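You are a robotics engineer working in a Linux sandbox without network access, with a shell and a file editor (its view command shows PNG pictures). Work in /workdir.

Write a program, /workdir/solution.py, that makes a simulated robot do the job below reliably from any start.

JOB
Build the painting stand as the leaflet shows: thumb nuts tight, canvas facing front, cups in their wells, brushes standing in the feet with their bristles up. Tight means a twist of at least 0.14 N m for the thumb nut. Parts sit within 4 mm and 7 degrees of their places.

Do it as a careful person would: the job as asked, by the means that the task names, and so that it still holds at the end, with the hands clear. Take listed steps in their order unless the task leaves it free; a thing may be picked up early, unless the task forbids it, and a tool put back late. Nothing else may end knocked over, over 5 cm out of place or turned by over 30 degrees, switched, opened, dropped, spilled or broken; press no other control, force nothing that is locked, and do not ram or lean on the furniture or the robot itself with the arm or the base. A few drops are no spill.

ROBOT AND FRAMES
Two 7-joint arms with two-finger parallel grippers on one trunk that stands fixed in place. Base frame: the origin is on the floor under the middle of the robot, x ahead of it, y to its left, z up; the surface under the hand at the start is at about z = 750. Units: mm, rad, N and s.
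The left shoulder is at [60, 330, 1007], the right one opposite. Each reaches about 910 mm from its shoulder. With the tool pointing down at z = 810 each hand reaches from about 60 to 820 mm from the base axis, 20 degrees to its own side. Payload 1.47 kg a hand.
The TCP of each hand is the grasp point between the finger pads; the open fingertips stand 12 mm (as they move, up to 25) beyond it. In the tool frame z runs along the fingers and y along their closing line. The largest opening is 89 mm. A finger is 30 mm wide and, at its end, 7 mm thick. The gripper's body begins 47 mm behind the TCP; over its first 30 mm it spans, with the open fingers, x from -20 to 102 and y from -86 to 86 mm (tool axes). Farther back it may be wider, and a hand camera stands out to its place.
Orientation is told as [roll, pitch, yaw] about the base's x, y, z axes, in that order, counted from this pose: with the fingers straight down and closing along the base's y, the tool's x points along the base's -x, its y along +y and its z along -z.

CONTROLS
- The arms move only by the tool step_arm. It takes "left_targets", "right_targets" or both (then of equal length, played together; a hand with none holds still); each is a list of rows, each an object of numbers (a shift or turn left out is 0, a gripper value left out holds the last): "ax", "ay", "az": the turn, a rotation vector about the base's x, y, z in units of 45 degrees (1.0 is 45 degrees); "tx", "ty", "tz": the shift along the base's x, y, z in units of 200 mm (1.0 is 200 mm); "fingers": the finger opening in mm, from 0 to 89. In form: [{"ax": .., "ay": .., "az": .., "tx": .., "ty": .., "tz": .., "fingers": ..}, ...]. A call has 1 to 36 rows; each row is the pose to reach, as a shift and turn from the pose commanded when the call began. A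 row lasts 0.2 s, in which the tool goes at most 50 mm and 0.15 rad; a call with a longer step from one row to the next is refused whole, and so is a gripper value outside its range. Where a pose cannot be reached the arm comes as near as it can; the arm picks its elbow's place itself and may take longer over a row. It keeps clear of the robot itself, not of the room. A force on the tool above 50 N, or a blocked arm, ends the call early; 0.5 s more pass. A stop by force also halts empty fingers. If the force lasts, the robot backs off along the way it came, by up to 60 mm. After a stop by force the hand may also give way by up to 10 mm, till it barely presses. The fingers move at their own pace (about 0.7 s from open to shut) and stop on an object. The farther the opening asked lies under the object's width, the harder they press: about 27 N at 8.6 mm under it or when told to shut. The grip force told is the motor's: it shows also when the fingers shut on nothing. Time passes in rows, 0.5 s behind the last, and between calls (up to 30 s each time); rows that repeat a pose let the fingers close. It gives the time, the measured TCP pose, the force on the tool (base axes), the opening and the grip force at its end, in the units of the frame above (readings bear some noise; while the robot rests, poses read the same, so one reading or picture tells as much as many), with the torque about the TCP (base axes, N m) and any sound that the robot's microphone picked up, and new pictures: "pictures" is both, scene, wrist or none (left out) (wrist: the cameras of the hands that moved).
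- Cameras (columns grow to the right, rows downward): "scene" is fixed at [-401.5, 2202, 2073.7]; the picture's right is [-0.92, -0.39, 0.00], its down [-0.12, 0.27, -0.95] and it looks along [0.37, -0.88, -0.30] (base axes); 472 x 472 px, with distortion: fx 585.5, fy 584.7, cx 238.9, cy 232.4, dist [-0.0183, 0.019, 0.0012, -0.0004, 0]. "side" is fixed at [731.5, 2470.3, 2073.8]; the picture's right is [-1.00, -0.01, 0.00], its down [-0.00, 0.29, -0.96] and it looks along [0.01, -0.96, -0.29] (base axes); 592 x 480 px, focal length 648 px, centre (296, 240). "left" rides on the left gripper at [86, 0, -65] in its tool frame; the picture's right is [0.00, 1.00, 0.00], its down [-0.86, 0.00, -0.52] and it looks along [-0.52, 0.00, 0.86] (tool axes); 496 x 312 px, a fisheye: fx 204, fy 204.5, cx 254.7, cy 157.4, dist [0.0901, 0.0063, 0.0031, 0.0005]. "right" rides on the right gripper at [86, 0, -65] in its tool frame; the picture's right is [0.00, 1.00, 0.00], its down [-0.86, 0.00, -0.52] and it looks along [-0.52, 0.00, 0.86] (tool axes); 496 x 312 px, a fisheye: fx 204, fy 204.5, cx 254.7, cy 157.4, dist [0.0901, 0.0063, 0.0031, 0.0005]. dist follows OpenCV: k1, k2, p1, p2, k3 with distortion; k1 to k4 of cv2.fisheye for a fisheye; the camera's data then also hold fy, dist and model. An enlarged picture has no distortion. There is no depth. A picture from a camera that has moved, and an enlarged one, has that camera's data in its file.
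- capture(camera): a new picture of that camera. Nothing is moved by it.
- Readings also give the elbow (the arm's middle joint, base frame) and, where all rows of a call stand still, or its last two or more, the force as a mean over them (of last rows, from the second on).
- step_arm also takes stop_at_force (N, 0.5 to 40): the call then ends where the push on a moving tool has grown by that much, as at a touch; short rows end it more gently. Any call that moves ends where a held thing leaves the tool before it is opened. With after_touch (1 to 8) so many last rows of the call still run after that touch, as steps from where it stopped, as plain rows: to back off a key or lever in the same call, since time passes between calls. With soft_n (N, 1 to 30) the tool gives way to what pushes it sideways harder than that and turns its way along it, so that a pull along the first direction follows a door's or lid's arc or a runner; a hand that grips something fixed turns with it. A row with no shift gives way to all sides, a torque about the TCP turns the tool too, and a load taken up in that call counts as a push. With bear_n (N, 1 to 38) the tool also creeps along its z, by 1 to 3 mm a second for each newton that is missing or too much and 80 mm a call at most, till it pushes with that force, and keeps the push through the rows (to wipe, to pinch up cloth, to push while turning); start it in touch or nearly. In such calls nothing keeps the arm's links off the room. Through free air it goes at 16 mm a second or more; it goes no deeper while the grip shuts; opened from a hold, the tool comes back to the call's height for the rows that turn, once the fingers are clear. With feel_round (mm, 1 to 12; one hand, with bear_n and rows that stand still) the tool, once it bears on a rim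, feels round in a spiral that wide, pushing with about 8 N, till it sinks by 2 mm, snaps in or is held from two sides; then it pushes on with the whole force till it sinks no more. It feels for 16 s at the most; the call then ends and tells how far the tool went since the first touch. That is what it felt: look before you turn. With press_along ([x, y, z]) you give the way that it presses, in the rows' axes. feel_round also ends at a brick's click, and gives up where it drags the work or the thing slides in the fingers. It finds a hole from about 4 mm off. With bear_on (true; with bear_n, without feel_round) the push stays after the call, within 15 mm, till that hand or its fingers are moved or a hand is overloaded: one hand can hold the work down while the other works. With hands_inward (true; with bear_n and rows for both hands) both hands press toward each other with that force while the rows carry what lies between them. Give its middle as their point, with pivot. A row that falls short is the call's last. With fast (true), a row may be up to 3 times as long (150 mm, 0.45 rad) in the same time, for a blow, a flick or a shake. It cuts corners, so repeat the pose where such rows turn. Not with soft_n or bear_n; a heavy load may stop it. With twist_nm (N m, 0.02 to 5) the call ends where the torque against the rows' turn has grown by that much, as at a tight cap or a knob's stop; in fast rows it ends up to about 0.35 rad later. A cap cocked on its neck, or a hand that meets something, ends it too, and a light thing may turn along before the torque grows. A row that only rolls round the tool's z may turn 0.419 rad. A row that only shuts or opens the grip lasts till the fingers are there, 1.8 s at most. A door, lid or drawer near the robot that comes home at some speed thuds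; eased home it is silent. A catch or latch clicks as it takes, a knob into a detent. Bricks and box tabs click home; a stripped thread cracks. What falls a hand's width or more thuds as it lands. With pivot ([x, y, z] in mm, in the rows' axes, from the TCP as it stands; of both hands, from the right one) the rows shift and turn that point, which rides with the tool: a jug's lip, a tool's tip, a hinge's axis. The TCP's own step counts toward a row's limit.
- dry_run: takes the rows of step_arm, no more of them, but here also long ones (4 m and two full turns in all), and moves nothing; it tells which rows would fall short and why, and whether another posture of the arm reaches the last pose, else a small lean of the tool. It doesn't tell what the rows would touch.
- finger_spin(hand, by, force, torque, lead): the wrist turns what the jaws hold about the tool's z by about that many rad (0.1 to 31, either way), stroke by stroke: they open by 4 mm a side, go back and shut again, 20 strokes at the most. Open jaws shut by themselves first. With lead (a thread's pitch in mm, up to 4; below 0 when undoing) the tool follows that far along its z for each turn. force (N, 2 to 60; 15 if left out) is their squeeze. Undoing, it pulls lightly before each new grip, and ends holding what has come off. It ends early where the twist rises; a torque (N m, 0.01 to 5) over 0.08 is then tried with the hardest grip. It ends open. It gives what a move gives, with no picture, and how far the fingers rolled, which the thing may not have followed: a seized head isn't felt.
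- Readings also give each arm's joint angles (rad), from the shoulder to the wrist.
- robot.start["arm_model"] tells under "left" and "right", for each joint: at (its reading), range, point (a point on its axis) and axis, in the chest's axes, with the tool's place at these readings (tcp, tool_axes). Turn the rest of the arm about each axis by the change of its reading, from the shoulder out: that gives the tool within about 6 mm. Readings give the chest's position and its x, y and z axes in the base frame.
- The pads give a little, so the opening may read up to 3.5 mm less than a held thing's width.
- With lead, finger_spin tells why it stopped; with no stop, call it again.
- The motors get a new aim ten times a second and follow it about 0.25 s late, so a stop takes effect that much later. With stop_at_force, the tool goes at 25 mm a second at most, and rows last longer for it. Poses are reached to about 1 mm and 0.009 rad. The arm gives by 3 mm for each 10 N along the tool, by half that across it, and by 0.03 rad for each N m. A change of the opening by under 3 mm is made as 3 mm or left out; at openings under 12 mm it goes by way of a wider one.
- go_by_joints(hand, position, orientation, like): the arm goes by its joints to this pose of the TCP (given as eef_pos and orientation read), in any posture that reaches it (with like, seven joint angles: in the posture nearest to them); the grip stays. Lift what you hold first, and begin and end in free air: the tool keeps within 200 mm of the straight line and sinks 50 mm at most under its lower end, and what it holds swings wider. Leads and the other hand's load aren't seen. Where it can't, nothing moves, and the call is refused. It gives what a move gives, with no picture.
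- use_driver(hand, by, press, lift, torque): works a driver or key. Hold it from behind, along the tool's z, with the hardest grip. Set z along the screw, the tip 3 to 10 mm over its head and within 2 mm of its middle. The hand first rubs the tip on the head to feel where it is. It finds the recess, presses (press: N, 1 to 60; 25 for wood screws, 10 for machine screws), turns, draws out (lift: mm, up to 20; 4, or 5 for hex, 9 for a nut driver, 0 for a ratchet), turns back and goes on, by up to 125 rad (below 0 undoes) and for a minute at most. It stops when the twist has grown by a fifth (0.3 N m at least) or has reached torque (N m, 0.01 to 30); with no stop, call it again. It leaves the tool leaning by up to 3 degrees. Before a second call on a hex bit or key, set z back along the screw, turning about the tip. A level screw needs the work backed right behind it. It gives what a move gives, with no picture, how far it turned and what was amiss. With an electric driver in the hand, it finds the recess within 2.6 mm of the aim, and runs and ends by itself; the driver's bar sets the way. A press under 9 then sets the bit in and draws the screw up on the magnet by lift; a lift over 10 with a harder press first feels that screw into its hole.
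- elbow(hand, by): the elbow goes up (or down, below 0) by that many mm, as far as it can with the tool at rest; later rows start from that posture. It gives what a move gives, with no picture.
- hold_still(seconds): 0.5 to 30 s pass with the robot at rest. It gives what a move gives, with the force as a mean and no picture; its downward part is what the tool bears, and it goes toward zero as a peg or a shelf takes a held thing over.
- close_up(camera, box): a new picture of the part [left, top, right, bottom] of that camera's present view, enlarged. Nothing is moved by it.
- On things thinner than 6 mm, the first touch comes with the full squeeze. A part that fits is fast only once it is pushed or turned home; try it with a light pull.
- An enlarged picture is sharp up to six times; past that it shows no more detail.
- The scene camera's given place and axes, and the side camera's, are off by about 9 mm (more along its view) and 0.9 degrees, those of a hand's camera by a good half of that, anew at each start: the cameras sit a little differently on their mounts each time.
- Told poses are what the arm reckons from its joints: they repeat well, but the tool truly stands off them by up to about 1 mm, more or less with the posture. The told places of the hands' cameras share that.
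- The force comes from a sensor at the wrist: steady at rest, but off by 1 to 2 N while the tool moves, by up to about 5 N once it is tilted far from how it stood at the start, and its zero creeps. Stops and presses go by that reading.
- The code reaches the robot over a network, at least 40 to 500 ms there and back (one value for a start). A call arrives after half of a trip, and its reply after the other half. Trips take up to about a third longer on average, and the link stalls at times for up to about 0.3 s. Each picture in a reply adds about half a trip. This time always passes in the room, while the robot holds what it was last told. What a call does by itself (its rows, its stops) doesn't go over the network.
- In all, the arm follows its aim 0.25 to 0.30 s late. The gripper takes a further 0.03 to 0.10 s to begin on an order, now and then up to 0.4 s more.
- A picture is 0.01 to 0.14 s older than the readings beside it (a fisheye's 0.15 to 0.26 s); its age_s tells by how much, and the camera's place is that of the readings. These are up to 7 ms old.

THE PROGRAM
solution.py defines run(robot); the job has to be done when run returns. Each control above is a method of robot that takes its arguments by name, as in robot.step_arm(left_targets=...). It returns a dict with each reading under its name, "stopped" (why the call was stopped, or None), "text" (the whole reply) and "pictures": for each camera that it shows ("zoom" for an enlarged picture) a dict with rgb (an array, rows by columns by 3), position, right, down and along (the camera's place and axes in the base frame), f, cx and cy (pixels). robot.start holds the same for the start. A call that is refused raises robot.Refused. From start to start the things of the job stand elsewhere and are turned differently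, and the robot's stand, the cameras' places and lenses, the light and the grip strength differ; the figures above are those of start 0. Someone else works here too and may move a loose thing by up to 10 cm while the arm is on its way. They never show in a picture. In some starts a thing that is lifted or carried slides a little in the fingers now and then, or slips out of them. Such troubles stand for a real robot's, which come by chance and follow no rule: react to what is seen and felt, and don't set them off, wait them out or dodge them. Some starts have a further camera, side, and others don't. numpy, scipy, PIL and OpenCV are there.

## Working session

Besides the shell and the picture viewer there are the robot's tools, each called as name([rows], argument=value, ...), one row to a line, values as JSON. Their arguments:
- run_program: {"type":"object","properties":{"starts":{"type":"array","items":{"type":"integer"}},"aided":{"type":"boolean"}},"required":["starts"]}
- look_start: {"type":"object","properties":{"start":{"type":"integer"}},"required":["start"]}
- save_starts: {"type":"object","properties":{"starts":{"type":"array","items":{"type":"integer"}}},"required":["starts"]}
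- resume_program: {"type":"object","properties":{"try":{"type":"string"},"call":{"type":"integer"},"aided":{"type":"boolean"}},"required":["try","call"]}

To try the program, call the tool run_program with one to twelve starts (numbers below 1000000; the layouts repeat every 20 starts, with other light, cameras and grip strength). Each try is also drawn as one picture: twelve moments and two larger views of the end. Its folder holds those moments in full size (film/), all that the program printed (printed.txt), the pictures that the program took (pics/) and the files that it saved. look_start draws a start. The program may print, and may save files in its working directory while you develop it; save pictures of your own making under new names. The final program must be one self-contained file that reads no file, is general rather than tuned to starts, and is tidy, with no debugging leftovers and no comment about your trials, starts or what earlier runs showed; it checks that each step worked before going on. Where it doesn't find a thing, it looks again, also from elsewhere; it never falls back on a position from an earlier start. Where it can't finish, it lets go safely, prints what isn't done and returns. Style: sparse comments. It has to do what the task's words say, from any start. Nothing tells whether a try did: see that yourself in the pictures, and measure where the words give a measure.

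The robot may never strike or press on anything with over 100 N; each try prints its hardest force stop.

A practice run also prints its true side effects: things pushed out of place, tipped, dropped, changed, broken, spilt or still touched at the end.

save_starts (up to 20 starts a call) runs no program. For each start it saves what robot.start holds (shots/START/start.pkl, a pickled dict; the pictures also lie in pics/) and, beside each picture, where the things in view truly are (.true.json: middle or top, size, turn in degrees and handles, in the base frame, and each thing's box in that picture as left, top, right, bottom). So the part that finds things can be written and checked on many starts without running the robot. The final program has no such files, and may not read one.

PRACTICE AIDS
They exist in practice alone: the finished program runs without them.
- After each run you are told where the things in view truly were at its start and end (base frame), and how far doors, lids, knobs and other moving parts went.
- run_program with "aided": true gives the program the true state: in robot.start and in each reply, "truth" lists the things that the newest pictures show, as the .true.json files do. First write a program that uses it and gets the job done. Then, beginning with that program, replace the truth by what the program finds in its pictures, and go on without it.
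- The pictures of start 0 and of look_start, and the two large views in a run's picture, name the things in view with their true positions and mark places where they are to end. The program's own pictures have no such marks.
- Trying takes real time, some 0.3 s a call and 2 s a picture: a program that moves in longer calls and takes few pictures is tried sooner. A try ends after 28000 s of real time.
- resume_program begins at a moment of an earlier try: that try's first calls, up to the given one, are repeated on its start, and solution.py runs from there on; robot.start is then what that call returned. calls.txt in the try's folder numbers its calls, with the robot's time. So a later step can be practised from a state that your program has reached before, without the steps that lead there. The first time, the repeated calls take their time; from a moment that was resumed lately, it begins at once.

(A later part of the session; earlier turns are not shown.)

```bash
cd /workdir; cat src/50_plan.py src/45_arm.py
```

```text
# ---------------------------------------------------------------- planning

LIFT, HOVER, GAPE = 40.0, 20.0, 10.0


class Part:
    """A part where it was last seen. It is sure if no other way of lying suits the pictures."""

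    def __init__(self, kind, T):
        self.kind, self.T, self.lift = kind, T, LIFT
        self.built = self.flat = self.sure = self.inspected = False
        self.failed, self.home, self.hosts = [], None, []

    def found_at(self, body):
        self.T, self.flat = body.T, body.flat
        self.sure = body.score > SURE and body.lead > 0.05 * body.count

    @property
    def boxes(self):
        return self.kind.solid.at(self.T)

    @property
    def place(self):
        return self.T[:3, 3]


class Room:
    """All that one arm has to keep clear of. The other arm counts at the given postures."""

    def __init__(self, arm, without=(), postures=None):
        self.arm, other = arm, arm.other
        self.things = Boxes.join([arm.rig.fixed, arm.rig.props]
                                 + [p.boxes for p in arm.rig.parts if p not in without and p is not arm.load])
        self.boxes, self.balls, self.radii = self.things, np.zeros((0, 3)), np.zeros(0)
        postures = [other.q] if postures is None else postures
        if len(postures):
            poses, balls = other.chain.spheres(np.array(postures))
            self.boxes += placed(other.boxes, poses)
            self.balls, self.radii = balls.reshape(-1, 3), np.tile(Chain.RADII, len(poses))

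    def links(self, q):
        """How far the links stay from it all, per posture."""
        balls = self.arm.chain.spheres(q)[1][:, 4:]
        radii = Chain.RADII[4:]
        gap = (self.boxes.distance(balls.reshape(-1, 3)).min(1).reshape(len(balls), -1) - radii).min(1)
        mutual = norm(balls[:, :, None] - self.balls) - radii[:, None] - self.radii
        return np.minimum(gap, mutual.min((1, 2), initial=99) - 10)

    def gaps(self, q, body):
        """How far the links, and the boxes that ride on the tool, stay from it all and from the arm itself."""
        poses, balls = self.arm.chain.spheres(q)
        local = (balls[:, :11] - poses[:, None, :3, 3]) @ poses[:, :3, :3]
        own = body.distance(local.reshape(-1, 3)).min(1).reshape(len(q), -1) - Chain.RADII[:11] + 10
        gap = np.minimum(np.minimum(self.links(q) - 5, own.min(1)), gaps_at(body, poses, self.boxes).min(1))
        if len(self.balls):
            local = (self.balls - poses[:, None, :3, 3]) @ poses[:, :3, :3]
            theirs = body.distance(local.reshape(-1, 3)).min(1).reshape(len(q), -1) - self.radii - 8
            gap = np.minimum(gap, theirs.min(1))
        return gap


def route(arm, goal, room, margin):
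    """Postures that lead to the goal by straight moves of the joints, or None. Away from its ends it keeps the margin."""
    chain, body = arm.chain, arm.boxes
    ends = np.array([arm.q, goal])
    ends_at = chain.forward(ends)[0]
    end_gaps = room.gaps(ends, body)
    reach = norm(body.corners()).max()
    low = np.minimum(ends_at[:, :2, 3].min(0) - 30, arm.rig.middle[:2] - (150, 450))
    high = np.maximum(ends_at[:, :2, 3].max(0) + 30, arm.rig.middle[:2] + (150, 450))

    def clear(q):
        poses = chain.forward(q)[0]
        off = norm(poses[:, None, :3, 3] - ends_at[:, :3, 3])
        need = np.minimum((np.minimum(end_gaps - 1, 0.7 * end_gaps) + 0.15 * off).min(1), margin)
        over_table = ((poses[:, :2, 3] > low) & (poses[:, :2, 3] < high)).all(1)
        return (room.gaps(q, body) > need) & (over_table | (arm.load is None))

    def passable(a, b):
        poses, balls = chain.spheres(np.linspace(a, b, 7))
        length = max(norm(np.diff(balls, axis=0)).sum(0).max(), norm(np.diff(poses[:, :3, 3], axis=0)).sum()
                     + reach * sum(norm(twist_between(A, B)[3:]) for A, B in zip(poses, poses[1:])))
        q = np.linspace(a, b, int(length / 14) + 3)[1:-1]
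        return all(clear(part).all() for part in (q[2::5], q) if len(part))

    nodes, known = ends, {}
    random = np.random.default_rng(0)
    for scatter in (0, 0.15, 0.35, 0.7, None):
        cost = np.abs((nodes[:, None] - nodes) * (1, 1, 1, 1, 0.7, 0.7, 0.5)).max(2) + 0.25 * norm(nodes[:, None] - nodes) + 0.6
        for _ in range(250):
            for (i, j), good in known.items():
                if not good:
                    cost[i, j] = cost[j, i] = 0
            before = dijkstra(cost, indices=1, return_predecessors=True)[1]
            if before[0] < 0:
                break
            path = [0]
            while path[-1] != 1:
                path.append(before[path[-1]])
            for edge in zip(path, path[1:]):
                if edge not in known:
                    known[edge] = passable(*nodes[list(edge)])
                if not known[edge]:
                    break
            else:
                return list(nodes[path[1:]])
        if scatter is None:
            return None
        q = np.r_[np.repeat(np.linspace(arm.q, goal, 5), 8, 0), np.repeat(ends, 12, 0)]
        q += scatter * random.normal(size=q.shape) * np.repeat((1, 0.3), (40, 24))[:, None]
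        poses = chain.forward(q)[0]
        poses[:40, :3, 3] += np.tile([(0, 0, 40), (0, 0, 90), (0, 0, 160), (-30, 0, 240), (-70, 0, 40), (-90, 0, 140),
                                      (-30, 110 * arm.side, 60), (-60, 200 * arm.side, 150)], (5, 1))
        poses[40:, :3, 3] += random.normal(size=(24, 3)) * 35 + 30 * (Z - poses[40:, :3, 2])
        q = np.clip(chain.solve(poses, q, 8)[0], chain.low + 0.1, chain.high - 0.1)
        nodes = np.r_[nodes, q[clear(q)]]


def travel(arm, goal):
    room = Room(arm)
    path = route(arm, goal, room, 20) or route(arm, goal, room, 8)
    if path is None:
        raise NoWay(f'the {arm.name} arm finds no free way')
    for q in path:
        pieces = int(np.abs((q - arm.q) * (1, 1, 1, 1, 0.7, 0.7, 0.35)).max() / 1.0) + 1
        for stop in np.linspace(arm.q, q, pieces + 1)[1:]:
            if arm.swing(stop):
                raise Trouble(f'the {arm.name} arm was stopped on its way')


def reachable(arm, poses, room, near):
    """For each pose the postures that keep the links clear, with their costs."""
    q, cost = arm.chain.postures(poses, near)
    found = np.isfinite(cost)
    if found.any():
        gap = room.links(q[found])
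        cost[found] += np.where(gap > 12, np.maximum(40 - gap, 0) / 30, np.inf)
    return q, cost


def strides(q, near):
    return np.abs(q - near) @ (0.25, 0.25, 0.2, 0.2, 0.15, 0.15, 0.06)


def sphere_of_eyes(elevations, distances, step=22.5):
    return np.array([d * np.array([np.cos(e) * np.cos(a), np.cos(e) * np.sin(a), np.sin(e)])
                     for d in distances for e in np.array(elevations) * DEG for a in np.arange(0, 360, step) * DEG])


def vantages(arm, spot, eyes, costs, room, sights=None):
    """Postures, best first, that put the camera at one of the eyes and show the spot."""
    order = np.argsort(costs)[:70]
    poses, total = [], []
    for k in order[np.isfinite(costs[order])]:
        along = unit(spot - eyes[k])
        right = unit(cross(Z, along))
        for roll in (0, 35, -35, 80, -80, 180):
            for dip in (0, -22):
                camera = np.c_[right, cross(along, right), along] @ turn(roll * DEG * Z) @ turn(dip * DEG * X)
                poses.append(pose(eyes[k], camera) @ inv(CAMERA))
                total.append(costs[k] + 0.002 * abs(roll) + 0.005 * abs(dip))
    if not poses:
        return
    poses, total = np.array(poses), np.array(total)
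    total += 0.6 * angle(poses[:, :3, 2], -Z) ** 2
    body = hand_boxes(OPEN)
    found = []
    for batch in np.array_split(np.argsort(total), len(total) // 40 + 1):
        batch = batch[gaps_at(body, poses[batch], room.boxes).min(1) > 18]
        if sights is not None:
            batch = [k for k in batch if blind_boxes(OPEN).at(poses[k]).hides(sights, apply(poses[k], CAMERA[:3, 3])).mean() < 0.3]
        if len(batch):
            q, cost = reachable(arm, poses[batch], room, arm.q)
            cost += strides(q, arm.q)
            best = cost.argmin(1)
            q, cost = q[np.arange(len(q)), best], 0.5 * cost.min(1) + total[batch]
            found += [(c, p) for c, p, gap in zip(cost, q, room.gaps(q, body)) if np.isfinite(c) and gap > 12]
        if len(found) >= 16:
            yield from (p for _, p in sorted(found, key=lambda f: f[0]))
            found = []
    yield from (p for _, p in sorted(found, key=lambda f: f[0]))


def in_sight(part, spots, radius, eyes, blind):
    """Per eye, how much of the part's edges near the spots is in view."""
    amounts = []
    for eye in eyes:
        P, _, out, weight, kind = part.kind.seen_from(apply(inv(part.T), eye), 600)
        P = apply(part.T, P + 0.3 * out)
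        near = norm(P[:, None] - spots).min(1) < radius
        amounts.append((weight * np.where(kind == 1, 0.3, 1))[near][~blind.hides(P[near], eye)].sum())
    return np.array(amounts)


def grid_on(faces, axis, spacing, most):
    """Points in the middle plane of a pinch."""
    points = []
    for centre, half in zip(faces.centre, faces.half):
        counts = [1 if k == axis else int(min(2 * h / spacing, most)) // 2 * 2 + 1 for k, h in enumerate(half)]
        points += [centre + half * p for p in itertools.product(*[(2 * np.arange(n) + 1) / n - 1 for n in counts])]
    return np.array(points)


@functools.cache
def grasps_of(kind):
    """Tool poses in the part's frame, with widths, middles of the touch, and costs."""
    found = []
    for axis, faces in kind.pinches:
        across, u, v = np.roll(np.eye(3), -axis, 0)
        width = 2 * faces.half[0, axis]
        patch, sites = grid_on(faces, axis, 1.5, 70), grid_on(faces, axis, 10, 24)
        patch = patch[::len(patch) // 1200 * 2 + 1]
        if len(sites) > 45:
            sites = grid_on(faces, axis, 18, 8)
        for t in np.arange(0, 360, 7.5 if len(sites) < 10 else 15) * DEG:
            along = np.cos(t) * u + np.sin(t) * v
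            side = cross(across, along)
            offsets = [deep * along + wide * side for deep in (-6, -3, 0, 1.5, 2.7, 6, 10, 14)
                       for wide in ((0, -6, 6, -11, 11) if kind.name == 'nut' else (0,))]
            tips = (sites[:, None] + offsets).reshape(-1, 3)
            depth, aside = (tips @ along)[:, None] - patch @ along, (tips @ side)[:, None] - patch @ side
            touch = (depth > 0) & (depth < 30) & (np.abs(aside) < 15)
            count = touch.sum(1) + 1e-9
            middle = touch @ patch / count[:, None]
            lever = np.sqrt(np.maximum(touch @ norm(patch) ** 2 / count - norm(middle) ** 2, 0.01))
            bite, lopsided = (touch * depth).sum(1) / count, np.abs((touch * aside).sum(1)) / count
            cost = 4 / lever + 3 / (bite + 0.01) + (lopsided / 11) ** 2
            good = (count > 2) & (bite > 1.3)
            for k in np.nonzero(good & (cost < cost[good].min(initial=9) + 2))[0]:
                found += [(pose(tips[k] - tip_of(width) * along, np.c_[cross(s * across, along), s * across, along]),
                           width, middle[k], cost[k] + 0.5 * kind.weight * norm(middle[k]) / lever[k]) for s in (1, -1)]
    poses, widths, middles, costs = (np.array(c) for c in zip(*found))
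    free = gaps_at(PALM, poses, kind.solid, 8).min(1) > 5
    for width in np.unique(widths):
        free[widths == width] &= gaps_at(finger_boxes(width + 6)[:4], poses[widths == width], kind.solid, 3).min(1) > 1.7
    return poses[free], widths[free], middles[free], costs[free]


def hand_costs(poses, widths, boxes):
    """What it costs to have the open hand this close to the boxes; endless where it would touch."""
    costs = np.zeros(len(poses))
    for width in np.unique(widths):
        which = np.nonzero(widths == width)[0]
        body = hand_boxes(width, GAPE)
        for some, least, fine in ((slice(0, 2), 1.2, 4.0), (slice(2, 4), 1.5, 5.0), (slice(4, None), 4.0, 14.0)):
            which = which[np.isfinite(costs[which])]
            gap = gaps_at(body[some], poses[which], boxes, fine).min(1, initial=fine)
            costs[which] += np.where(gap > least, ((fine - gap) / (fine - least)) ** 2, np.inf)
    return costs


class Plan:
    """How one arm takes a part and brings it to a goal that it nears from above by the stroke."""

    def __init__(self, arm, part, start, grasp, width, goal, stroke):
        self.arm, self.part, self.start, self.grasp = arm, part, start, grasp
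        self.width, self.goal, self.stroke = width, goal, stroke
        self.pick = self.pick_way = self.put = self.put_way = self.cost = None

    @property
    def shut(self):
        return max(self.width - 9, 0)

    def can_pick(self, room):
        at = self.start @ self.grasp
        self.pick_way = self.way_out(room, self.start, self.part.lift)
        if self.pick_way is not None:
            self.pick = posture_for(room, [pose(self.pick_way) @ at, at, raised(at, self.part.lift)], self.arm.q)
        return self.pick is not None

    def can_put(self, room, near):
        at = self.goal @ self.grasp
        self.put, self.put_way = None, self.way_out(room, self.goal, self.stroke + HOVER)
        if self.put_way is not None:
            hover = pose(self.goal[:3, :3] @ self.part.kind.aside) @ raised(at, self.stroke + HOVER)
            self.put = posture_for(room, [hover, raised(at, self.stroke), at, pose(self.put_way) @ at], near)
        return self.put is not None

    def way_out(self, room, T, rise):
        """A shift that takes the open hand clear of the part at T, if the hand can also rise with it from there."""
        at = T @ self.grasp
        sweep = np.array([at] + between(at, raised(at, rise), 15))
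        if not np.isfinite(hand_costs(sweep, np.full(len(sweep), self.width), room.things)).all():
            return None
        back = -at[:3, 2]
        shifts = [45 * unit(w) for w in (back, back + Z, Z, back * (1, 1, 0) + 0.3 * Z, back * (1, 1, 0) + 1e-3 * Z)]
        poses = np.array([pose(s * shift) @ at for shift in shifts for s in (0.2, 0.45, 0.7, 1)])
        gaps = gaps_at(hand_boxes(self.width + GAPE), poses, room.things + self.part.kind.solid.at(T), 10)
        gaps = gaps.min(1).reshape(len(shifts), -1)
        good = np.nonzero((gaps.min(1) > 1.0) & (gaps[:, -1] > 5))[0]
        return shifts[good[np.argmax(gaps[good, -1] - 0.3 * good)]] if len(good) else None


def best_plan(rig, part, goal, stroke=0.0, spots=np.zeros((1, 3))):
    """The best plan to bring the part to the goal, which is a seat if it has a stroke; or None."""
    kind = part.kind
    grasps, widths, middles, base = grasps_of(kind)
    turns = np.array(kind.turns)
    rooms = [Room(arm, [part], []) for arm in rig.arms]
    things = rooms[0].things
    ends = [part.T @ turns, goal @ turns]
    costs = []
    for frames in ends:
        tilt = np.arccos(np.clip(-frames[:, 2, :3] @ grasps[:, :3, 2].T, -1, 1))
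        roll = np.abs(frames[:, 2, :3] @ grasps[:, :3, 1].T)
        costs.append(np.where((tilt < 91 * DEG) & (roll < 0.75), 0.7 * tilt ** 2 + 4 * roll ** 2, np.inf))
    if stroke:
        held = turns[:, None] @ grasps
        ways = (spots.mean(0) - (held @ CAMERA)[..., :3, 3])[..., None, :] @ (held @ CAMERA)[..., :3, :3]
        unseen = np.abs(np.arctan2(ways[..., 0, 1], ways[..., 0, 2])) > 38 * DEG
        costs[1] += kind.fancy(held, middles @ turns[:, :3, :3].transpose(0, 2, 1)) + 1.5 * unseen
    tilt_bound = base + costs[0].min(0) + costs[1].min(0)
    for frames, cost, lifts in zip(ends, costs, ((0,), np.linspace(0, stroke, int(stroke / 45) + 2))):
        for lift in lifts:
            hopeful = base + costs[0].min(0) + costs[1].min(0) < min(tilt_bound.min() + 12, 99)
            i, g = np.nonzero(np.isfinite(cost) & hopeful)
            near = things[things.distance(frames[:, :3, 3]).min(0) < 330]
            cost[i, g] += hand_costs(raised(frames[i] @ grasps[g], lift), widths[g], near) * (0.3 if lift else 1)
            cost[:, ~hopeful] = np.inf
    bound = base + costs[0].min(0) + costs[1].min(0)
    options = []
    for arm, room in zip(rig.arms, rooms):
        totals = []
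        for frames, cost in zip(ends, costs):
            i, g = np.nonzero(np.isfinite(cost + bound))
            total = np.full(cost.shape, np.inf)
            if len(i):
                order = np.argsort(cost[i, g] + bound[g])
                i, g = i[order], g[order]
                poses = frames[i] @ grasps[g]
                keys = np.c_[poses[:, :3, 1:3].reshape(-1, 6) / 0.3, poses[:, :3, 3] / 90].round()
                _, first, group = np.unique(keys, axis=0, return_index=True, return_inverse=True)
                ease = np.full(len(first), np.inf)
                tried = np.argsort(first)[:110]
                ease[tried] = reachable(arm, poses[first[tried]], room, arm.q)[1].min(1)
                total[i, g] = cost[i, g] + 0.6 * ease[group.ravel()]
                if stroke and frames is ends[1]:
                    total[i, g] += 2 * np.maximum(arm.side * poses[:, 1, 2] + 0.3, 0)
                for who, T in part.failed:
                    total[i, g] += 1.5 * (who is arm) * ((poses[:, :3, :3] * T[:3, :3]).sum((1, 2)) > 2.8)
            totals.append(total)
        for _ in range(3):
            i, j = totals[0].argmin(0), totals[1].argmin(0)
            total = base + totals[0].min(0) + totals[1].min(0)
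            options += [(total[g], room, g, i[g], j[g]) for g in np.argsort(total)[:60] if np.isfinite(total[g])]
            totals[1][j, np.arange(len(j))] = np.inf
    for cost, room, g, i, j in sorted(options, key=lambda o: o[0])[:120]:
        plan = Plan(room.arm, part, ends[0][i] @ inv(turns[j]), turns[j] @ grasps[g], widths[g], goal, stroke)
        if plan.can_pick(room) and plan.can_put(room, plan.pick):
            plan.cost = cost
            return plan
    return None


def posture_for(room, poses, near):
    """The best posture at the first pose from which rows can follow all the others."""
    arm = room.arm
    q, cost = reachable(arm, poses[0][None], room, near)
    q, cost = q[np.isfinite(cost)], cost[np.isfinite(cost)]
    if not len(q):
        return None
    path, good = arm.chain.follow(through(poses), q)
    good &= room.links(path.reshape(-1, 7)).reshape(len(q), -1).min(1) > 8
    cost = cost + strides(q, near) + 0.5 * arm.chain.strain(path).max(1)
    return q[np.where(good, cost, np.inf).argmin()] if good.any() else None


class Trouble(Exception):
    """A step did not work out; the message says how."""


class NoWay(Trouble):
    pass


def row_for(A, B, fingers=None):
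    twist = twist_between(A, B)
    row = dict(zip(('tx', 'ty', 'tz', 'ax', 'ay', 'az'), np.r_[twist[:3] / 200, twist[3:] / (45 * DEG)].tolist()))
    return row if fingers is None else row | {'fingers': float(np.clip(fingers, 0, OPEN))}


class Arm:
    """One arm: its last readings, the pose that it was last told, and what it holds."""

    def __init__(self, rig, name, start):
        self.rig, self.name = rig, name
        self.side = 1 if name == 'left' else -1
        self.chain = Chain(start['arm_model'][name], pose(start['chest position'], np.array(start['chest axes']).T))
        self.eye, self.lens = Eye(), start['pictures'][name]
        self.load = self.hold = self.station = None
        self.read(start)
        self.aim = self.T.copy()

    def read(self, reply):
        def get(key):
            return np.array(reply[f'{self.name}_{key}'], float)
        self.T = pose(get('eef_pos'), Rotation.from_euler('xyz', get('orientation')).as_matrix() @ TOOL_DOWN)
        self.q, self.width = get('joint angles'), float(get('width'))
        self.force, self.torque = get('wrist_force'), get('ft_torque')
        if self.load:
            self.load.T = self.T @ self.hold

    @property
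    def other(self):
        return self.rig.arms[1 - self.rig.arms.index(self)]

    @property
    def boxes(self):
        return hand_boxes(self.width) + (self.load.kind.solid.at(self.hold) if self.load else Boxes())

    def ask(self, control, **arguments):
        robot = self.rig.robot
        try:
            return getattr(robot, control)(**arguments)
        except robot.Refused as refusal:
            raise Trouble(f'{control} was refused: {refusal}') from None

    def call(self, control, **arguments):
        reply = self.ask(control, **arguments)
        for arm in self.rig.arms:
            arm.read(reply)
        self.station = None
        return reply

    def rows(self, poses, fingers=None, **options):
        """Plays the poses; gives why that was stopped, or None."""
        for first in range(0, len(poses), 36):
            piece = poses[first:first + 36]
            rows = [row_for(self.aim, T, fingers) for T in piece]
            reply = self.call('step_arm', **{f'{self.name}_targets': rows}, **options)
            if reply['stopped']:
                self.aim = self.T.copy()
                return reply['stopped']
            self.aim = raised(piece[-1], (self.T[2, 3] - piece[-1][2, 3]) * ('bear_n' in options))
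        return None

    def move(self, T, step=30.0, **options):
        return self.rows(between(self.aim, T, step), **options)

    def shift(self, T, **options):
        """A fine move to T that also makes up for much of the arm's present miss."""
        return self.move(nudged(T, np.repeat((0.5, 1), 3) * twist_between(self.T, self.aim)), **options)

    def grip(self, opening):
        self.rows([self.aim], fingers=opening)

    def rest(self, seconds=0.5):
        self.call('hold_still', seconds=seconds)

    def swing(self, q):
        T = self.chain.forward(q)[0][0]
        angles = Rotation.from_matrix(T[:3, :3] @ TOOL_DOWN).as_euler('xyz')
        try:
            reply = self.call('go_by_joints', hand=self.name, position=T[:3, 3].tolist(), orientation=angles.tolist(),
                              like=q.tolist())
        except Trouble:
            if np.abs(q - self.q).max() > 0.35:
                return self.swing((q + self.q) / 2) or self.swing(q)
            return self.move(T, 20)
        self.aim = self.T.copy() if reply['stopped'] else T
        return reply['stopped']

    def view(self, picture):
        if self.station is None:
            self.station = Station(self.eye, camera_pose(picture), blind_boxes(self.width).at(self.T))
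        return View(picture, self.station)

    def whole_view(self):
        self.rest()
        return self.view(self.ask('capture', camera=self.name)['pictures'][self.name])

    def zoom(self, middle, half):
        size = np.array(self.lens['rgb'].shape[1::-1])
        half = np.clip(half, size[0] / 12, size[1] / 2)
        middle = np.clip(middle, half, size - half)
        box = np.r_[middle - half, middle + half].round().astype(int).tolist()
        return self.view(self.ask('close_up', camera=self.name, box=box)['pictures']['zoom'])

    def close_ups(self, *groups):
        """A close-up of each group of points that is in view."""
        if self.station is None:
            self.rest()
        whole, views = View(self.lens, Station(self.eye, self.T @ CAMERA, Boxes())), []
        for points in groups:
            uv = whole.project(points)
            uv = uv[whole.inside(uv, -20)]
            if len(uv):
                views.append(self.zoom((uv.min(0) + uv.max(0)) / 2, np.ptp(uv, axis=0).max() / 2 + 4))
        return views
```

```bash
cd /workdir; cat src/70_act.py src/75_shift.py
```

```text
# ---------------------------------------------------------------- handling

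SWAY = 1.5, 0.005
LEAN, GIVE = 3.0, 0.18


class Lost(Trouble):
    """A part is not where it was thought to be."""

    def __init__(self, part, how):
        super().__init__(f'the {part.kind.name} {how}')
        self.part = part


def check_grip(plan):
    arm = plan.arm
    if arm.width < plan.shut + 2:
        arm.load = None
        raise Lost(plan.part, 'is not between the fingers')


def take(plan):
    """Looks at the part once more from just before it, grips it and lifts it."""
    arm, part, rig = plan.arm, plan.part, plan.arm.rig
    park(arm.other)
    travel(arm, plan.pick)
    open_up(arm)
    touch = apply(plan.start @ plan.grasp, tip_of(plan.width) * Z)
    views = arm.close_ups(np.r_[part.boxes.corners(), around(touch, 30)], around(touch, 22))
    sigma = (3, 3, 0.2, 0.001, 0.001, 0.03) if part.flat else (3, 3, 2, 0.03, 0.03, 0.03)
    body = Body(part.kind, plan.start, sigma, shaded=True)
    body.traces = fit([body], views, rig.blind(part) + part.kind.props_at(plan.start), 5)
    dev.draw('take', body.traces, views)
    dev.keep('take', (plan, views))
    dev.log('take', part.kind.name, twist_between(plan.start, body.T) * dev.K, body.score)
    if body.score < (0.35 if part.inspected else 0.6):
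        part.sure = False
        raise Lost(part, 'is not where it was') if part.inspected or body.score < 0.3 else Trouble(f'the {part.kind.name} lies askew')
    part.T = plan.start = body.T
    at = part.T @ plan.grasp
    if hand_boxes(plan.width, GAPE).at(at).gap(Room(arm, [part]).things) < -0.7:
        raise Trouble(f'there is no room to grip the {part.kind.name} there')
    arm.rows([pose(plan.pick_way) @ at] * 2, fingers=plan.width + GAPE)
    arm.move(pose(0.4 * plan.pick_way) @ at, 12)
    stopped = arm.move(at, stop_at_force=7)
    dev.log('down', stopped and stopped[:20], twist_between(at, arm.T) * dev.K, arm.force)
    part.sure = part.inspected = False
    if norm(arm.T[:3, 3] - at[:3, 3]) > 2.5:
        arm.move(pose(plan.pick_way) @ at)
        raise Trouble(f'the fingers met something on their way to the {part.kind.name}')
    arm.grip(plan.shut)
    dev.log('gripped', arm.width, arm.force, arm.torque)
    if not plan.shut + 2 < arm.width < plan.width + 2.5:
        arm.grip(max(arm.width, plan.width) + GAPE)
        arm.move(pose(plan.pick_way) @ at)
        raise Trouble(f'the fingers did not close on the {part.kind.name} as they should')
    arm.load, arm.hold = part, inv(arm.T) @ part.T
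    arm.hold[1, 3] = inv(plan.grasp)[1, 3]
    stopped = arm.move(raised(arm.aim, part.lift), 15)
    part.flat = False
    dev.log('lifted', stopped, arm.width, arm.force, arm.torque)
    check_grip(plan)


def watch(arm, hosts, spots, postures):
    """Brings the other hand's camera to where it shows the spots best; tells whether it could."""
    rig, other = arm.rig, arm.other
    spot = spots.mean(0)
    eyes = spot + sphere_of_eyes((15, 30, 48), np.array([160, 230]) + 0.3 * norm(spots - spot).max())
    room = Room(other, postures=postures)
    eyes = eyes[room.boxes.distance(eyes).min(1) > 35]
    hand = hand_boxes(arm.width).at(arm.T)
    cost = norm(eyes - spot) / 150 + 0.001 * norm(eyes - other.chain.point[0])
    for group in ([arm.load], hosts):
        seen = sum(in_sight(p, spots, 30, eyes, rig.blind(p) + hand) for p in group)
        cost -= 1.5 * np.log((seen + 1) / (seen.max() + 1))
    own = unit(spot - apply(arm.T, CAMERA[:3, 3]))
    ways = unit(spot - eyes)
    cost += 2 * (ways @ own) ** 2 + 1.5 * (unit(ways[:, :2]) @ own[:2]) ** 2
    return visit(other, vantages(other, spot, eyes, cost, room, spots))


def both_views(arm, groups, watched):
    views = arm.close_ups(*groups)
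    if arm.station:
        arm.station.firm = True
    if watched:
        views += arm.other.close_ups(*groups)
        if arm.other.station:
            arm.other.station.firm = False
            arm.other.station.blind = blind_boxes(arm.other.width).at(arm.other.T) + hand_boxes(arm.width).at(arm.T)
    return views


def fit_with(rig, spots, shape, T, sigma, axes, views, blind, reach, firmly):
    """Fits a part together with the built parts near the spots, each of which is tied to those that it sits on.
    If firmly, the part stays at T till the rest has settled. Gives its body, and theirs by part."""
    parts = [p for p in rig.parts if p.built and p.boxes.distance(spots).min() < 70]
    for part in parts:
        parts += [host for host in part.hosts if host not in parts]
    stand = {p: Body(p.kind, p.T, p.kind.play, shaded=True) for p in parts}
    for part, body in stand.items():
        body.ties = [(stand[host], inv(host.home) @ part.home) for host in part.hosts] or [(None, part.home)]
    blind = rig.blind(*blind, *parts)
    if firmly:
        fit([Body(shape, T, 0.004 * np.array(sigma), axes, True), *stand.values()], views, blind, reach, SWAY)
    body = Body(shape, T, sigma, axes, True)
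    body.traces = fit([body, *stand.values()], views, blind, 1.3 if firmly else reach, SWAY)
    body.worth += 0.02 * firmly * body.count
    return body, stand


def shift_stand(rig, stand):
    """Takes these built parts to be where they were seen, and the others to sit as they should."""
    for part in sorted((p for p in rig.parts if p.built), key=lambda p: bool(p.hosts)):
        move = rig.beam.T @ inv(rig.beam.home) if part.hosts else np.eye(4)
        part.T = stand[part].T if part in stand else move @ part.home


def measure(arm, spots, watched, reach):
    """Finds how the held part sits in the fingers and where the stand is near the spots; tells whether it saw the part."""
    rig, part = arm.rig, arm.load
    groups = [around(spot, 22) for spot in spots] + [np.r_[part.boxes.corners(), around(spots.mean(0), 60)]]
    views = both_views(arm, groups, watched)
    dev.keep('measure', (arm, spots, views, reach))
    shape = part.kind.scaled((arm.width / 16, 1, 1)) if part.kind.name == 'canvas' else part.kind
    play = (1, 0.2, 1, 0.002, 0.02, 0.002), arm.T[:3, :3]
    fits = [fit_with(rig, spots, shape, part.T, *play, views, [part], reach, True)]
    if fits[0][0].score < 0.88:
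        fits.append(fit_with(rig, spots, shape, part.T, *play, views, [part], max(reach, 4), False))
    plain = max((held for held, _ in fits), key=lambda b: b.worth)
    if plain.score < 0.72:
        pads = arm.T @ pose((tip_of(arm.width) - 10) * Z)
        slides = ([pose((x, 0, z)) for x in (0, -7, 7) for z in (0, -7, 7)] + [spin(t * X) for t in (-0.1, 0.1)]
                  + [spin(t * Y) for t in (-0.4, -0.2, -0.08, 0.08, 0.2, 0.4)])
        rivals = [Body(shape, pads @ slide @ inv(pads) @ part.T, *play, True) for slide in slides]
        for rival in rivals:
            fit([rival], views, rig.blind(part), 6)
        best = max(rivals, key=lambda b: (b.count > 0.6 * plain.count, b.worth))
        rival, stand = fit_with(rig, spots, shape, best.T, *play, views, [part], 3, False)
        rival.worth -= 0.04 * rival.count + 8
        if rival.count > 0.6 * plain.count and rival.score > 0.5:
            fits.append((rival, stand))
    held, stand = max(fits, key=lambda f: f[0].worth)
    dev.draw('measure', held.traces, views, len(groups))
    dev.log('measure', [round(float(f[0].score), 2) for f in fits], *[f'{p.kind.name} {(twist_between(p.T, b.T) * dev.K).round(1)} {b.score:.2f}' for p, b in [(part, held), *stand.items()]], (views[-1].station.sway * dev.K).round(1) if watched else '')
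    shift_stand(rig, stand)
    if held.score > 0.4:
        part.T, arm.hold = held.T, inv(arm.T) @ held.T
    return held.score > 0.4


def sink(arm, depth, marks, force):
    """Lowers the tool by the depth or till it meets something, slowly near the marks where it may."""
    steps = [0.0]
    while steps[-1] < depth:
        free = min((mark - 3.5 - steps[-1] for mark in marks if mark + 3.5 > steps[-1]), default=0)
        steps.append(min(steps[-1] + np.clip(free, 0.8, 10), depth))
    arm.rest()
    return arm.rows([raised(arm.aim, -step) for step in steps[1:]], stop_at_force=force)


def feel(arm, radius, twist, zero):
    """Leans lightly on the held part and leads it round a slow spiral, twisting it a little, till it sinks.
    zero is the force that is read in free air."""
    start, centre, top, t, path = arm.aim, arm.load.place.copy(), arm.T[2, 3], 0.0, []
    while (r := 0.5 + 0.14 * t) < radius:
        move = pose(centre + (r * np.cos(t), r * np.sin(t), 0), turn(twist * np.sin(0.8 * len(path)) * Z))
        path.append(move @ pose(-centre) @ start)
        t += 0.42 / r
    for piece in [path[k:k + 4] for k in range(0, len(path), 4)] + [between(path[-1], start, 0.5)]:
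        arm.rows([raised(T, arm.aim[2, 3] - T[2, 3]) for T in piece], bear_n=max(LEAN + zero[2], 1), press_along=[0, 0, -1])
        dev.log('   feel', arm.T[:3, 3] - start[:3, 3], arm.force - zero)
        if arm.T[2, 3] < top - 2.5:
            break
    arm.rest()
    arm.move(pose(GIVE * (arm.force - zero)) @ arm.aim)


def let_go(plan):
    arm = plan.arm
    if arm.width < plan.width + GAPE - 3:
        arm.grip(plan.width + GAPE)
    arm.load = None
    arm.move(pose(plan.put_way) @ arm.aim, 12)
    open_up(arm)


def free_spots(rig, part, T):
    """Poses like T at which the part would rest on a clear piece of the board, the handiest first."""
    others = Boxes.join([rig.props] + [p.boxes for p in rig.parts if p is not part])
    flat = laid_flat(part.kind, T, rig.middle[2])
    poses = np.array([pose(np.r_[rig.middle[:2] + (x, y) - flat[:2, 3], 0]) @ flat
                      for x in range(-100, 101, 20) for y in range(-380, 381, 20)])
    corners = placed(part.kind.solid, poses).corners().reshape(len(poses), -1, 3)[..., :2] - rig.middle[:2]
    gaps = gaps_at(part.kind.solid, poses, others, 60).min(1)
    cost = norm(poses[:, :2, 3] - (450, 0)) / 6 - gaps
    cost[(gaps < 14) | (np.abs(corners) > (118, 405)).any((1, 2))] = np.inf
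    while np.isfinite(cost).any():
        best = poses[cost.argmin()]
        cost[norm(poses[:, :2, 3] - best[:2, 3]) < 50] = np.inf
        yield best


def set_down(plan):
    """Puts the held part on the board at the plan's goal."""
    arm, part, rig = plan.arm, plan.part, plan.arm.rig
    travel(arm, plan.put)
    check_grip(plan)
    measure(arm, part.place[None], False, 5)
    arm.move(raised(plan.goal, 6) @ inv(arm.hold))
    sink(arm, 9, [6], 3)
    let_go(plan)
    views = arm.close_ups(np.r_[part.boxes.corners(), around(part.place, 30)])
    body = settled(part.kind, laid_flat(part.kind, part.T, rig.middle[2]), views, rig.blind(part), 5, None, FLAT)
    dev.draw('set_down', body.traces, views)
    dev.log('set down', twist_between(plan.goal, body.T) * dev.K, body.score)
    part.T, part.flat, part.sure = body.T, True, body.score > 0.6


def put_aside(plan):
    """Takes the held part away from the stand and lays it on the board as it lay before."""
    arm, part, rig = plan.arm, plan.part, plan.arm.rig
    check_grip(plan)
    if plan.stroke and norm(part.place[:2] - plan.goal[:2, 3]) < 30:
        arm.move(raised(arm.aim, max(plan.goal[2, 3] + plan.stroke + HOVER - part.place[2], 0)), 8)
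    park(arm.other)
    room = Room(arm, [part], [])
    for drop, yaw in itertools.product((0, 6, 14), (0, 90, -90, 180)):
        for goal in itertools.islice(free_spots(rig, part, spin(yaw * DEG * Z) @ plan.start), 8):
            aside = Plan(arm, part, plan.start, inv(arm.hold), plan.width, raised(goal, drop), 0.0)
            if aside.can_put(room, arm.q):
                return set_down(aside)
    raise Trouble(f'there is no place to put the {part.kind.name} down')


def unload(plan):
    """Lowers the held part right where it is till it touches, and lets go."""
    arm = plan.arm
    sink(arm, 400, [500], 4)
    plan.put_way, plan.part.sure = 45 * unit(Z - arm.T[:3, 2]), False
    let_go(plan)


# ---------------------------------------------------------------- parts that lie awkwardly

FIST = hand_boxes(0)
CLASP, DRAG = 14.0, 4.0


@contextlib.contextmanager
def imagined(part, T):
    real, part.T = part.T, T
    try:
        yield
    finally:
        part.T = real


def resting_poses(rig, part):
    """Poses in which the part can rest on the free board, the upright ones first."""
    kind, ups = part.kind, []
    size = kind.high - kind.low
    for up in (Z, X, -X, Y, -Y, -Z):
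        steady = size[up == 0].min() > 0.1 * abs(size @ up)
        if steady and not any(S[:3, :3] @ up @ other > 0.99 for S in kind.turns for other in ups):
            ups.append(up)
            way = kind.way(up_to(up))
            spots = [free_spots(rig, part, spin((yaw * DEG - np.arctan2(way[1], way[0])) * Z) @ up_to(up))
                     for yaw in ((0,) if kind.round and up[2] else (90, 0, 270, 180, 45, 135))]
            yield from itertools.islice((T for T in itertools.chain(*itertools.zip_longest(*spots)) if T is not None),
                                        6 if len(spots) == 1 else 12)


def detour(rig, part, goal, stroke, steps=1):
    """A plan to set the part down where and how it can be taken anew: for its seat, or for so many more steps to that."""
    if not best_plan(rig, part, part.T):
        return None
    stops = list(resting_poses(rig, part))

    @functools.cache
    def onward(i):
        with imagined(part, stops[i]):
            return best_plan(rig, part, goal, stroke)

    def towards(j):
        return best_plan(rig, part, stops[j]) or best_plan(rig, part, raised(stops[j], 6))

    def leads_on(i):
        with imagined(part, stops[i]):
            return clasp_plan(rig, part) or any(map(towards, itertools.islice(filter(onward, range(len(stops))), 6)))

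    if steps == 1:
        return next(filter(None, map(towards, filter(onward, range(len(stops))))), None)
    return next((plan for i in range(len(stops)) if (plan := towards(i)) and leads_on(i)), None)


def clasp_plan(rig, part):
    """How both hands can clasp a long part by its ends and roll it a quarter turn nearer to upright:
    its path, and for each arm the grasp and the first posture. Or None."""
    kind, start = part.kind, part.T
    uprightness = lambda T: max((T @ S)[2, 2] for S in kind.turns)
    if kind.high[1] < 70 or abs(start[2, 1]) > 0.4 or abs(start[1, 1]) < 0.5:
        return None
    rooms = [Room(arm, [part], []) for arm in rig.arms]
    things, left = rooms[0].things, np.sign(start[1, 1])
    for roll in (90 * DEG, -90 * DEG):
        rolled = laid_flat(kind, start @ spin(roll * Y), rig.middle[2])
        if uprightness(rolled) < uprightness(start) + 0.3:
            continue
        square = spin(np.arctan(rolled[0, 1] / rolled[1, 1]) * Z) @ rolled
        goals = itertools.chain(*[itertools.islice(free_spots(rig, part, T), 10) for T in (square, rolled)])
        for goal, lift, share, deep in itertools.product(sorted(goals, key=lambda T: norm(T[:3, 3] - start[:3, 3])),
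                                                         (55, 120), (0.5, 0.35, 0.65), (7, 3, 0.5, -1.5)):
            along = unit(-(1 - share) * start[2, :3] * (1, 0, 1) - share * goal[2, :3])
            grasps = [pose(out * (kind.high[1] + 15.5) + (deep - tip_of(0)) * along, np.c_[out, cross(along, out), along])
                      for out in (left * Y, -left * Y)]
            path = through([start, raised(start, lift), raised(goal, lift), raised(goal, 0.5)])
            load = Boxes.join(FIST.grown((6, 0, 0)).at(grasp) for grasp in grasps)
            if (len(path) > 30 or gaps_at(load, np.array([start, goal] + path), things, 2).min() < 1
                    or gaps_at(kind.solid, np.array(path[1:-1]), things, 5).min() < 4):
                continue
            routes = [[raised(start @ grasp, LIFT), *[T @ grasp for T in [start] + path], raised(goal @ grasp, 2 * LIFT)]
                      for grasp in grasps]
            first = [posture_for(room, poses, room.arm.q) for room, poses in zip(rooms, routes)]
            if all(q is not None for q in first):
                a, b = (arm.chain.follow(poses, q[None])[0][0] for arm, poses, q in zip(rig.arms, routes, first))
                if all(Room(rig.arms[0], [part], [q]).links(p[None])[0] > 8 for p, q in zip(a[::3], b[::3])):
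                    return path, grasps, first
    return None


def roll_over(rig, part):
    """Rolls the part over between both hands; tells whether there was a way to."""
    plan = clasp_plan(rig, part)
    if plan is None:
        return False
    path, grasps, first = plan
    dev.log('roll', part.kind.name, part.place, path[-1][:3, 3], grasps[0][:3, 2])
    for arm in rig.arms:
        park(arm)
    for arm, q in zip(rig.arms, first):
        arm.grip(0)
        travel(arm, q)
    part.sure = part.flat = False
    for arm, grasp in zip(rig.arms, grasps):
        beside = part.T @ grasp @ pose(5 * X)
        arm.move(raised(beside, 20))
        arm.move(beside, stop_at_force=6)
    right = rig.arms[1]
    rows = [row_for(part.T, T) for T in [part.T] * 6 + path]
    reply = right.call('step_arm', left_targets=rows, right_targets=rows, pivot=(part.place - right.T[:3, 3]).tolist(),
                       bear_n=CLASP, hands_inward=True)
    dev.log('rolled', reply['stopped'], *[twist_between(path[-1] @ g, a.T) * dev.K for a, g in zip(rig.arms, grasps)], *[a.force for a in rig.arms])
    part.T = right.T @ inv(grasps[1])
    apart = {f'{arm.name}_targets': [row_for(arm.T, arm.T @ pose(x * X)) for x in (2, 4, 7, 10)] for arm in rig.arms}
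    right.call('step_arm', **apart)
    for arm in rig.arms:
        arm.aim = arm.T.copy()
        arm.move(raised(arm.aim, 2 * LIFT))
        open_up(arm)
    return True


def roomier(rig, part, things):
    """Level shifts that would slide the part to where it has more room around it, the best first."""
    shifts = np.array([far * np.array([np.cos(t), np.sin(t), 0]) for far in (25, 50, 90, 140) for t in np.arange(0, 360, 15) * DEG])
    corners = part.boxes.corners()
    floor = corners[:, 2].min()
    flat = part.kind.solid.at(laid_flat(part.kind, part.T, floor + 2))
    column = Boxes.join(flat.at(pose(z * Z)) for z in (0, 30, 60, 100))
    sides = things[(things.corners().reshape(-1, 8, 3)[..., 2].max(1) > floor + 4)]
    start = flat.gap(sides)
    costs = []
    for shift in np.r_[shifts, [np.zeros(3)]]:
        ends = corners + shift
        blocked = gaps_at(flat, np.array(between(np.eye(4), pose(shift), 8)), sides).min() < min(start, 2) - 0.5
        split = len({rig.ground(corner) for corner in ends}) > 1
        room = np.minimum(column.at(pose(shift)).gaps(sides, 60).reshape(4, -1).min(1), (25, 40, 60, 60)).mean()
        costs.append(np.inf if blocked or ends[:, 0].min() < min(corners[:, 0].min(), FRONT)
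                     else 15 * split - room + norm(shift) / 25 + norm(ends.mean(0)[:2] - (450, 0)) / 15)
    return [shifts[k] for k in np.argsort(costs[:-1])[:12] if np.isfinite(costs[k])]


def pressing_poses(part):
    """Tool poses that put the shut fingertips on top of the part, the best first."""
    kind, found = part.kind, []
    way, tips = kind.way(part.T), FIST[[0, 1]].corners()
    length = np.ptp(part.boxes.corners() @ way)
    for offset in (0, 0.25, -0.25, 0.42, -0.42) if length > 60 else (0,):
        for tilt, bearing, yaw in itertools.product((0, 20, 40), range(0, 360, 45), range(0, 360, 90)):
            if tilt or not bearing:
                R = turn(tilt * DEG * turn(bearing * DEG * Z) @ way) @ turn(yaw * DEG * Z) @ np.c_[way, cross(-Z, way), -Z]
                ends = tips @ R.T
                touch = ends[ends[:, 2] < ends[:, 2].min() + 0.5].mean(0)
                spot = part.place + offset * length * way * (1, 1, 0) + np.arange(80, -40, -0.5)[:, None] * Z
                inside = part.boxes.distance(spot).min(1) < 1.5
                if inside.any():
                    found.append((tilt / 20 + 6 * abs(offset), pose(spot[inside][0] - touch, R)))
    return [T for _, T in sorted(found, key=lambda f: f[0])]


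def drag(rig, part):
    """Presses on the part with shut fingers and slides it to where it has more room; tells whether there was a way to."""
    rooms = [Room(arm, [part], []) for arm in nearest_first(rig, part.place)]
    things, presses = rooms[0].things, np.array(pressing_poses(part))
    for shift in roomier(rig, part, things):
        free = presses
        for step in [LIFT * Z, shift + LIFT * Z, *np.linspace(0 * Z, shift, 6)]:
            free = free[(gaps_at(FIST, pose(step) @ free, things, 6) > np.where(np.arange(len(FIST)) < 4, 1.5, 5)).all(1)]
        for at, room in itertools.product(free[:16], rooms):
            q = posture_for(room, [raised(at, LIFT), at, pose(shift) @ at, pose(shift + LIFT * Z) @ at], room.arm.q)
            if q is not None:
                arm = room.arm
                dev.log('drag', part.kind.name, arm.name, part.place, shift, at[:3, 2])
                park(arm.other)
                arm.grip(0)
                travel(arm, q)
                part.sure = part.flat = False
                zero = arm.force
                sink(arm, LIFT + 8, [LIFT - 10, LIFT - 4, LIFT + 3], 2.5)
                stopped = arm.rows([arm.aim] * 2 + between(arm.aim, pose(shift) @ arm.aim, 6),
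                                   bear_n=max(DRAG + zero[2], 1), press_along=[0, 0, -1])
                dev.log('dragged', stopped, arm.T[:3, 3] - at[:3, 3], arm.force - zero)
                part.T = pose((arm.T[:3, 3] - at[:3, 3]) * (1, 1, 0)) @ part.T
                arm.move(raised(arm.aim, LIFT), 15)
                open_up(arm)
                return True
    return False
```

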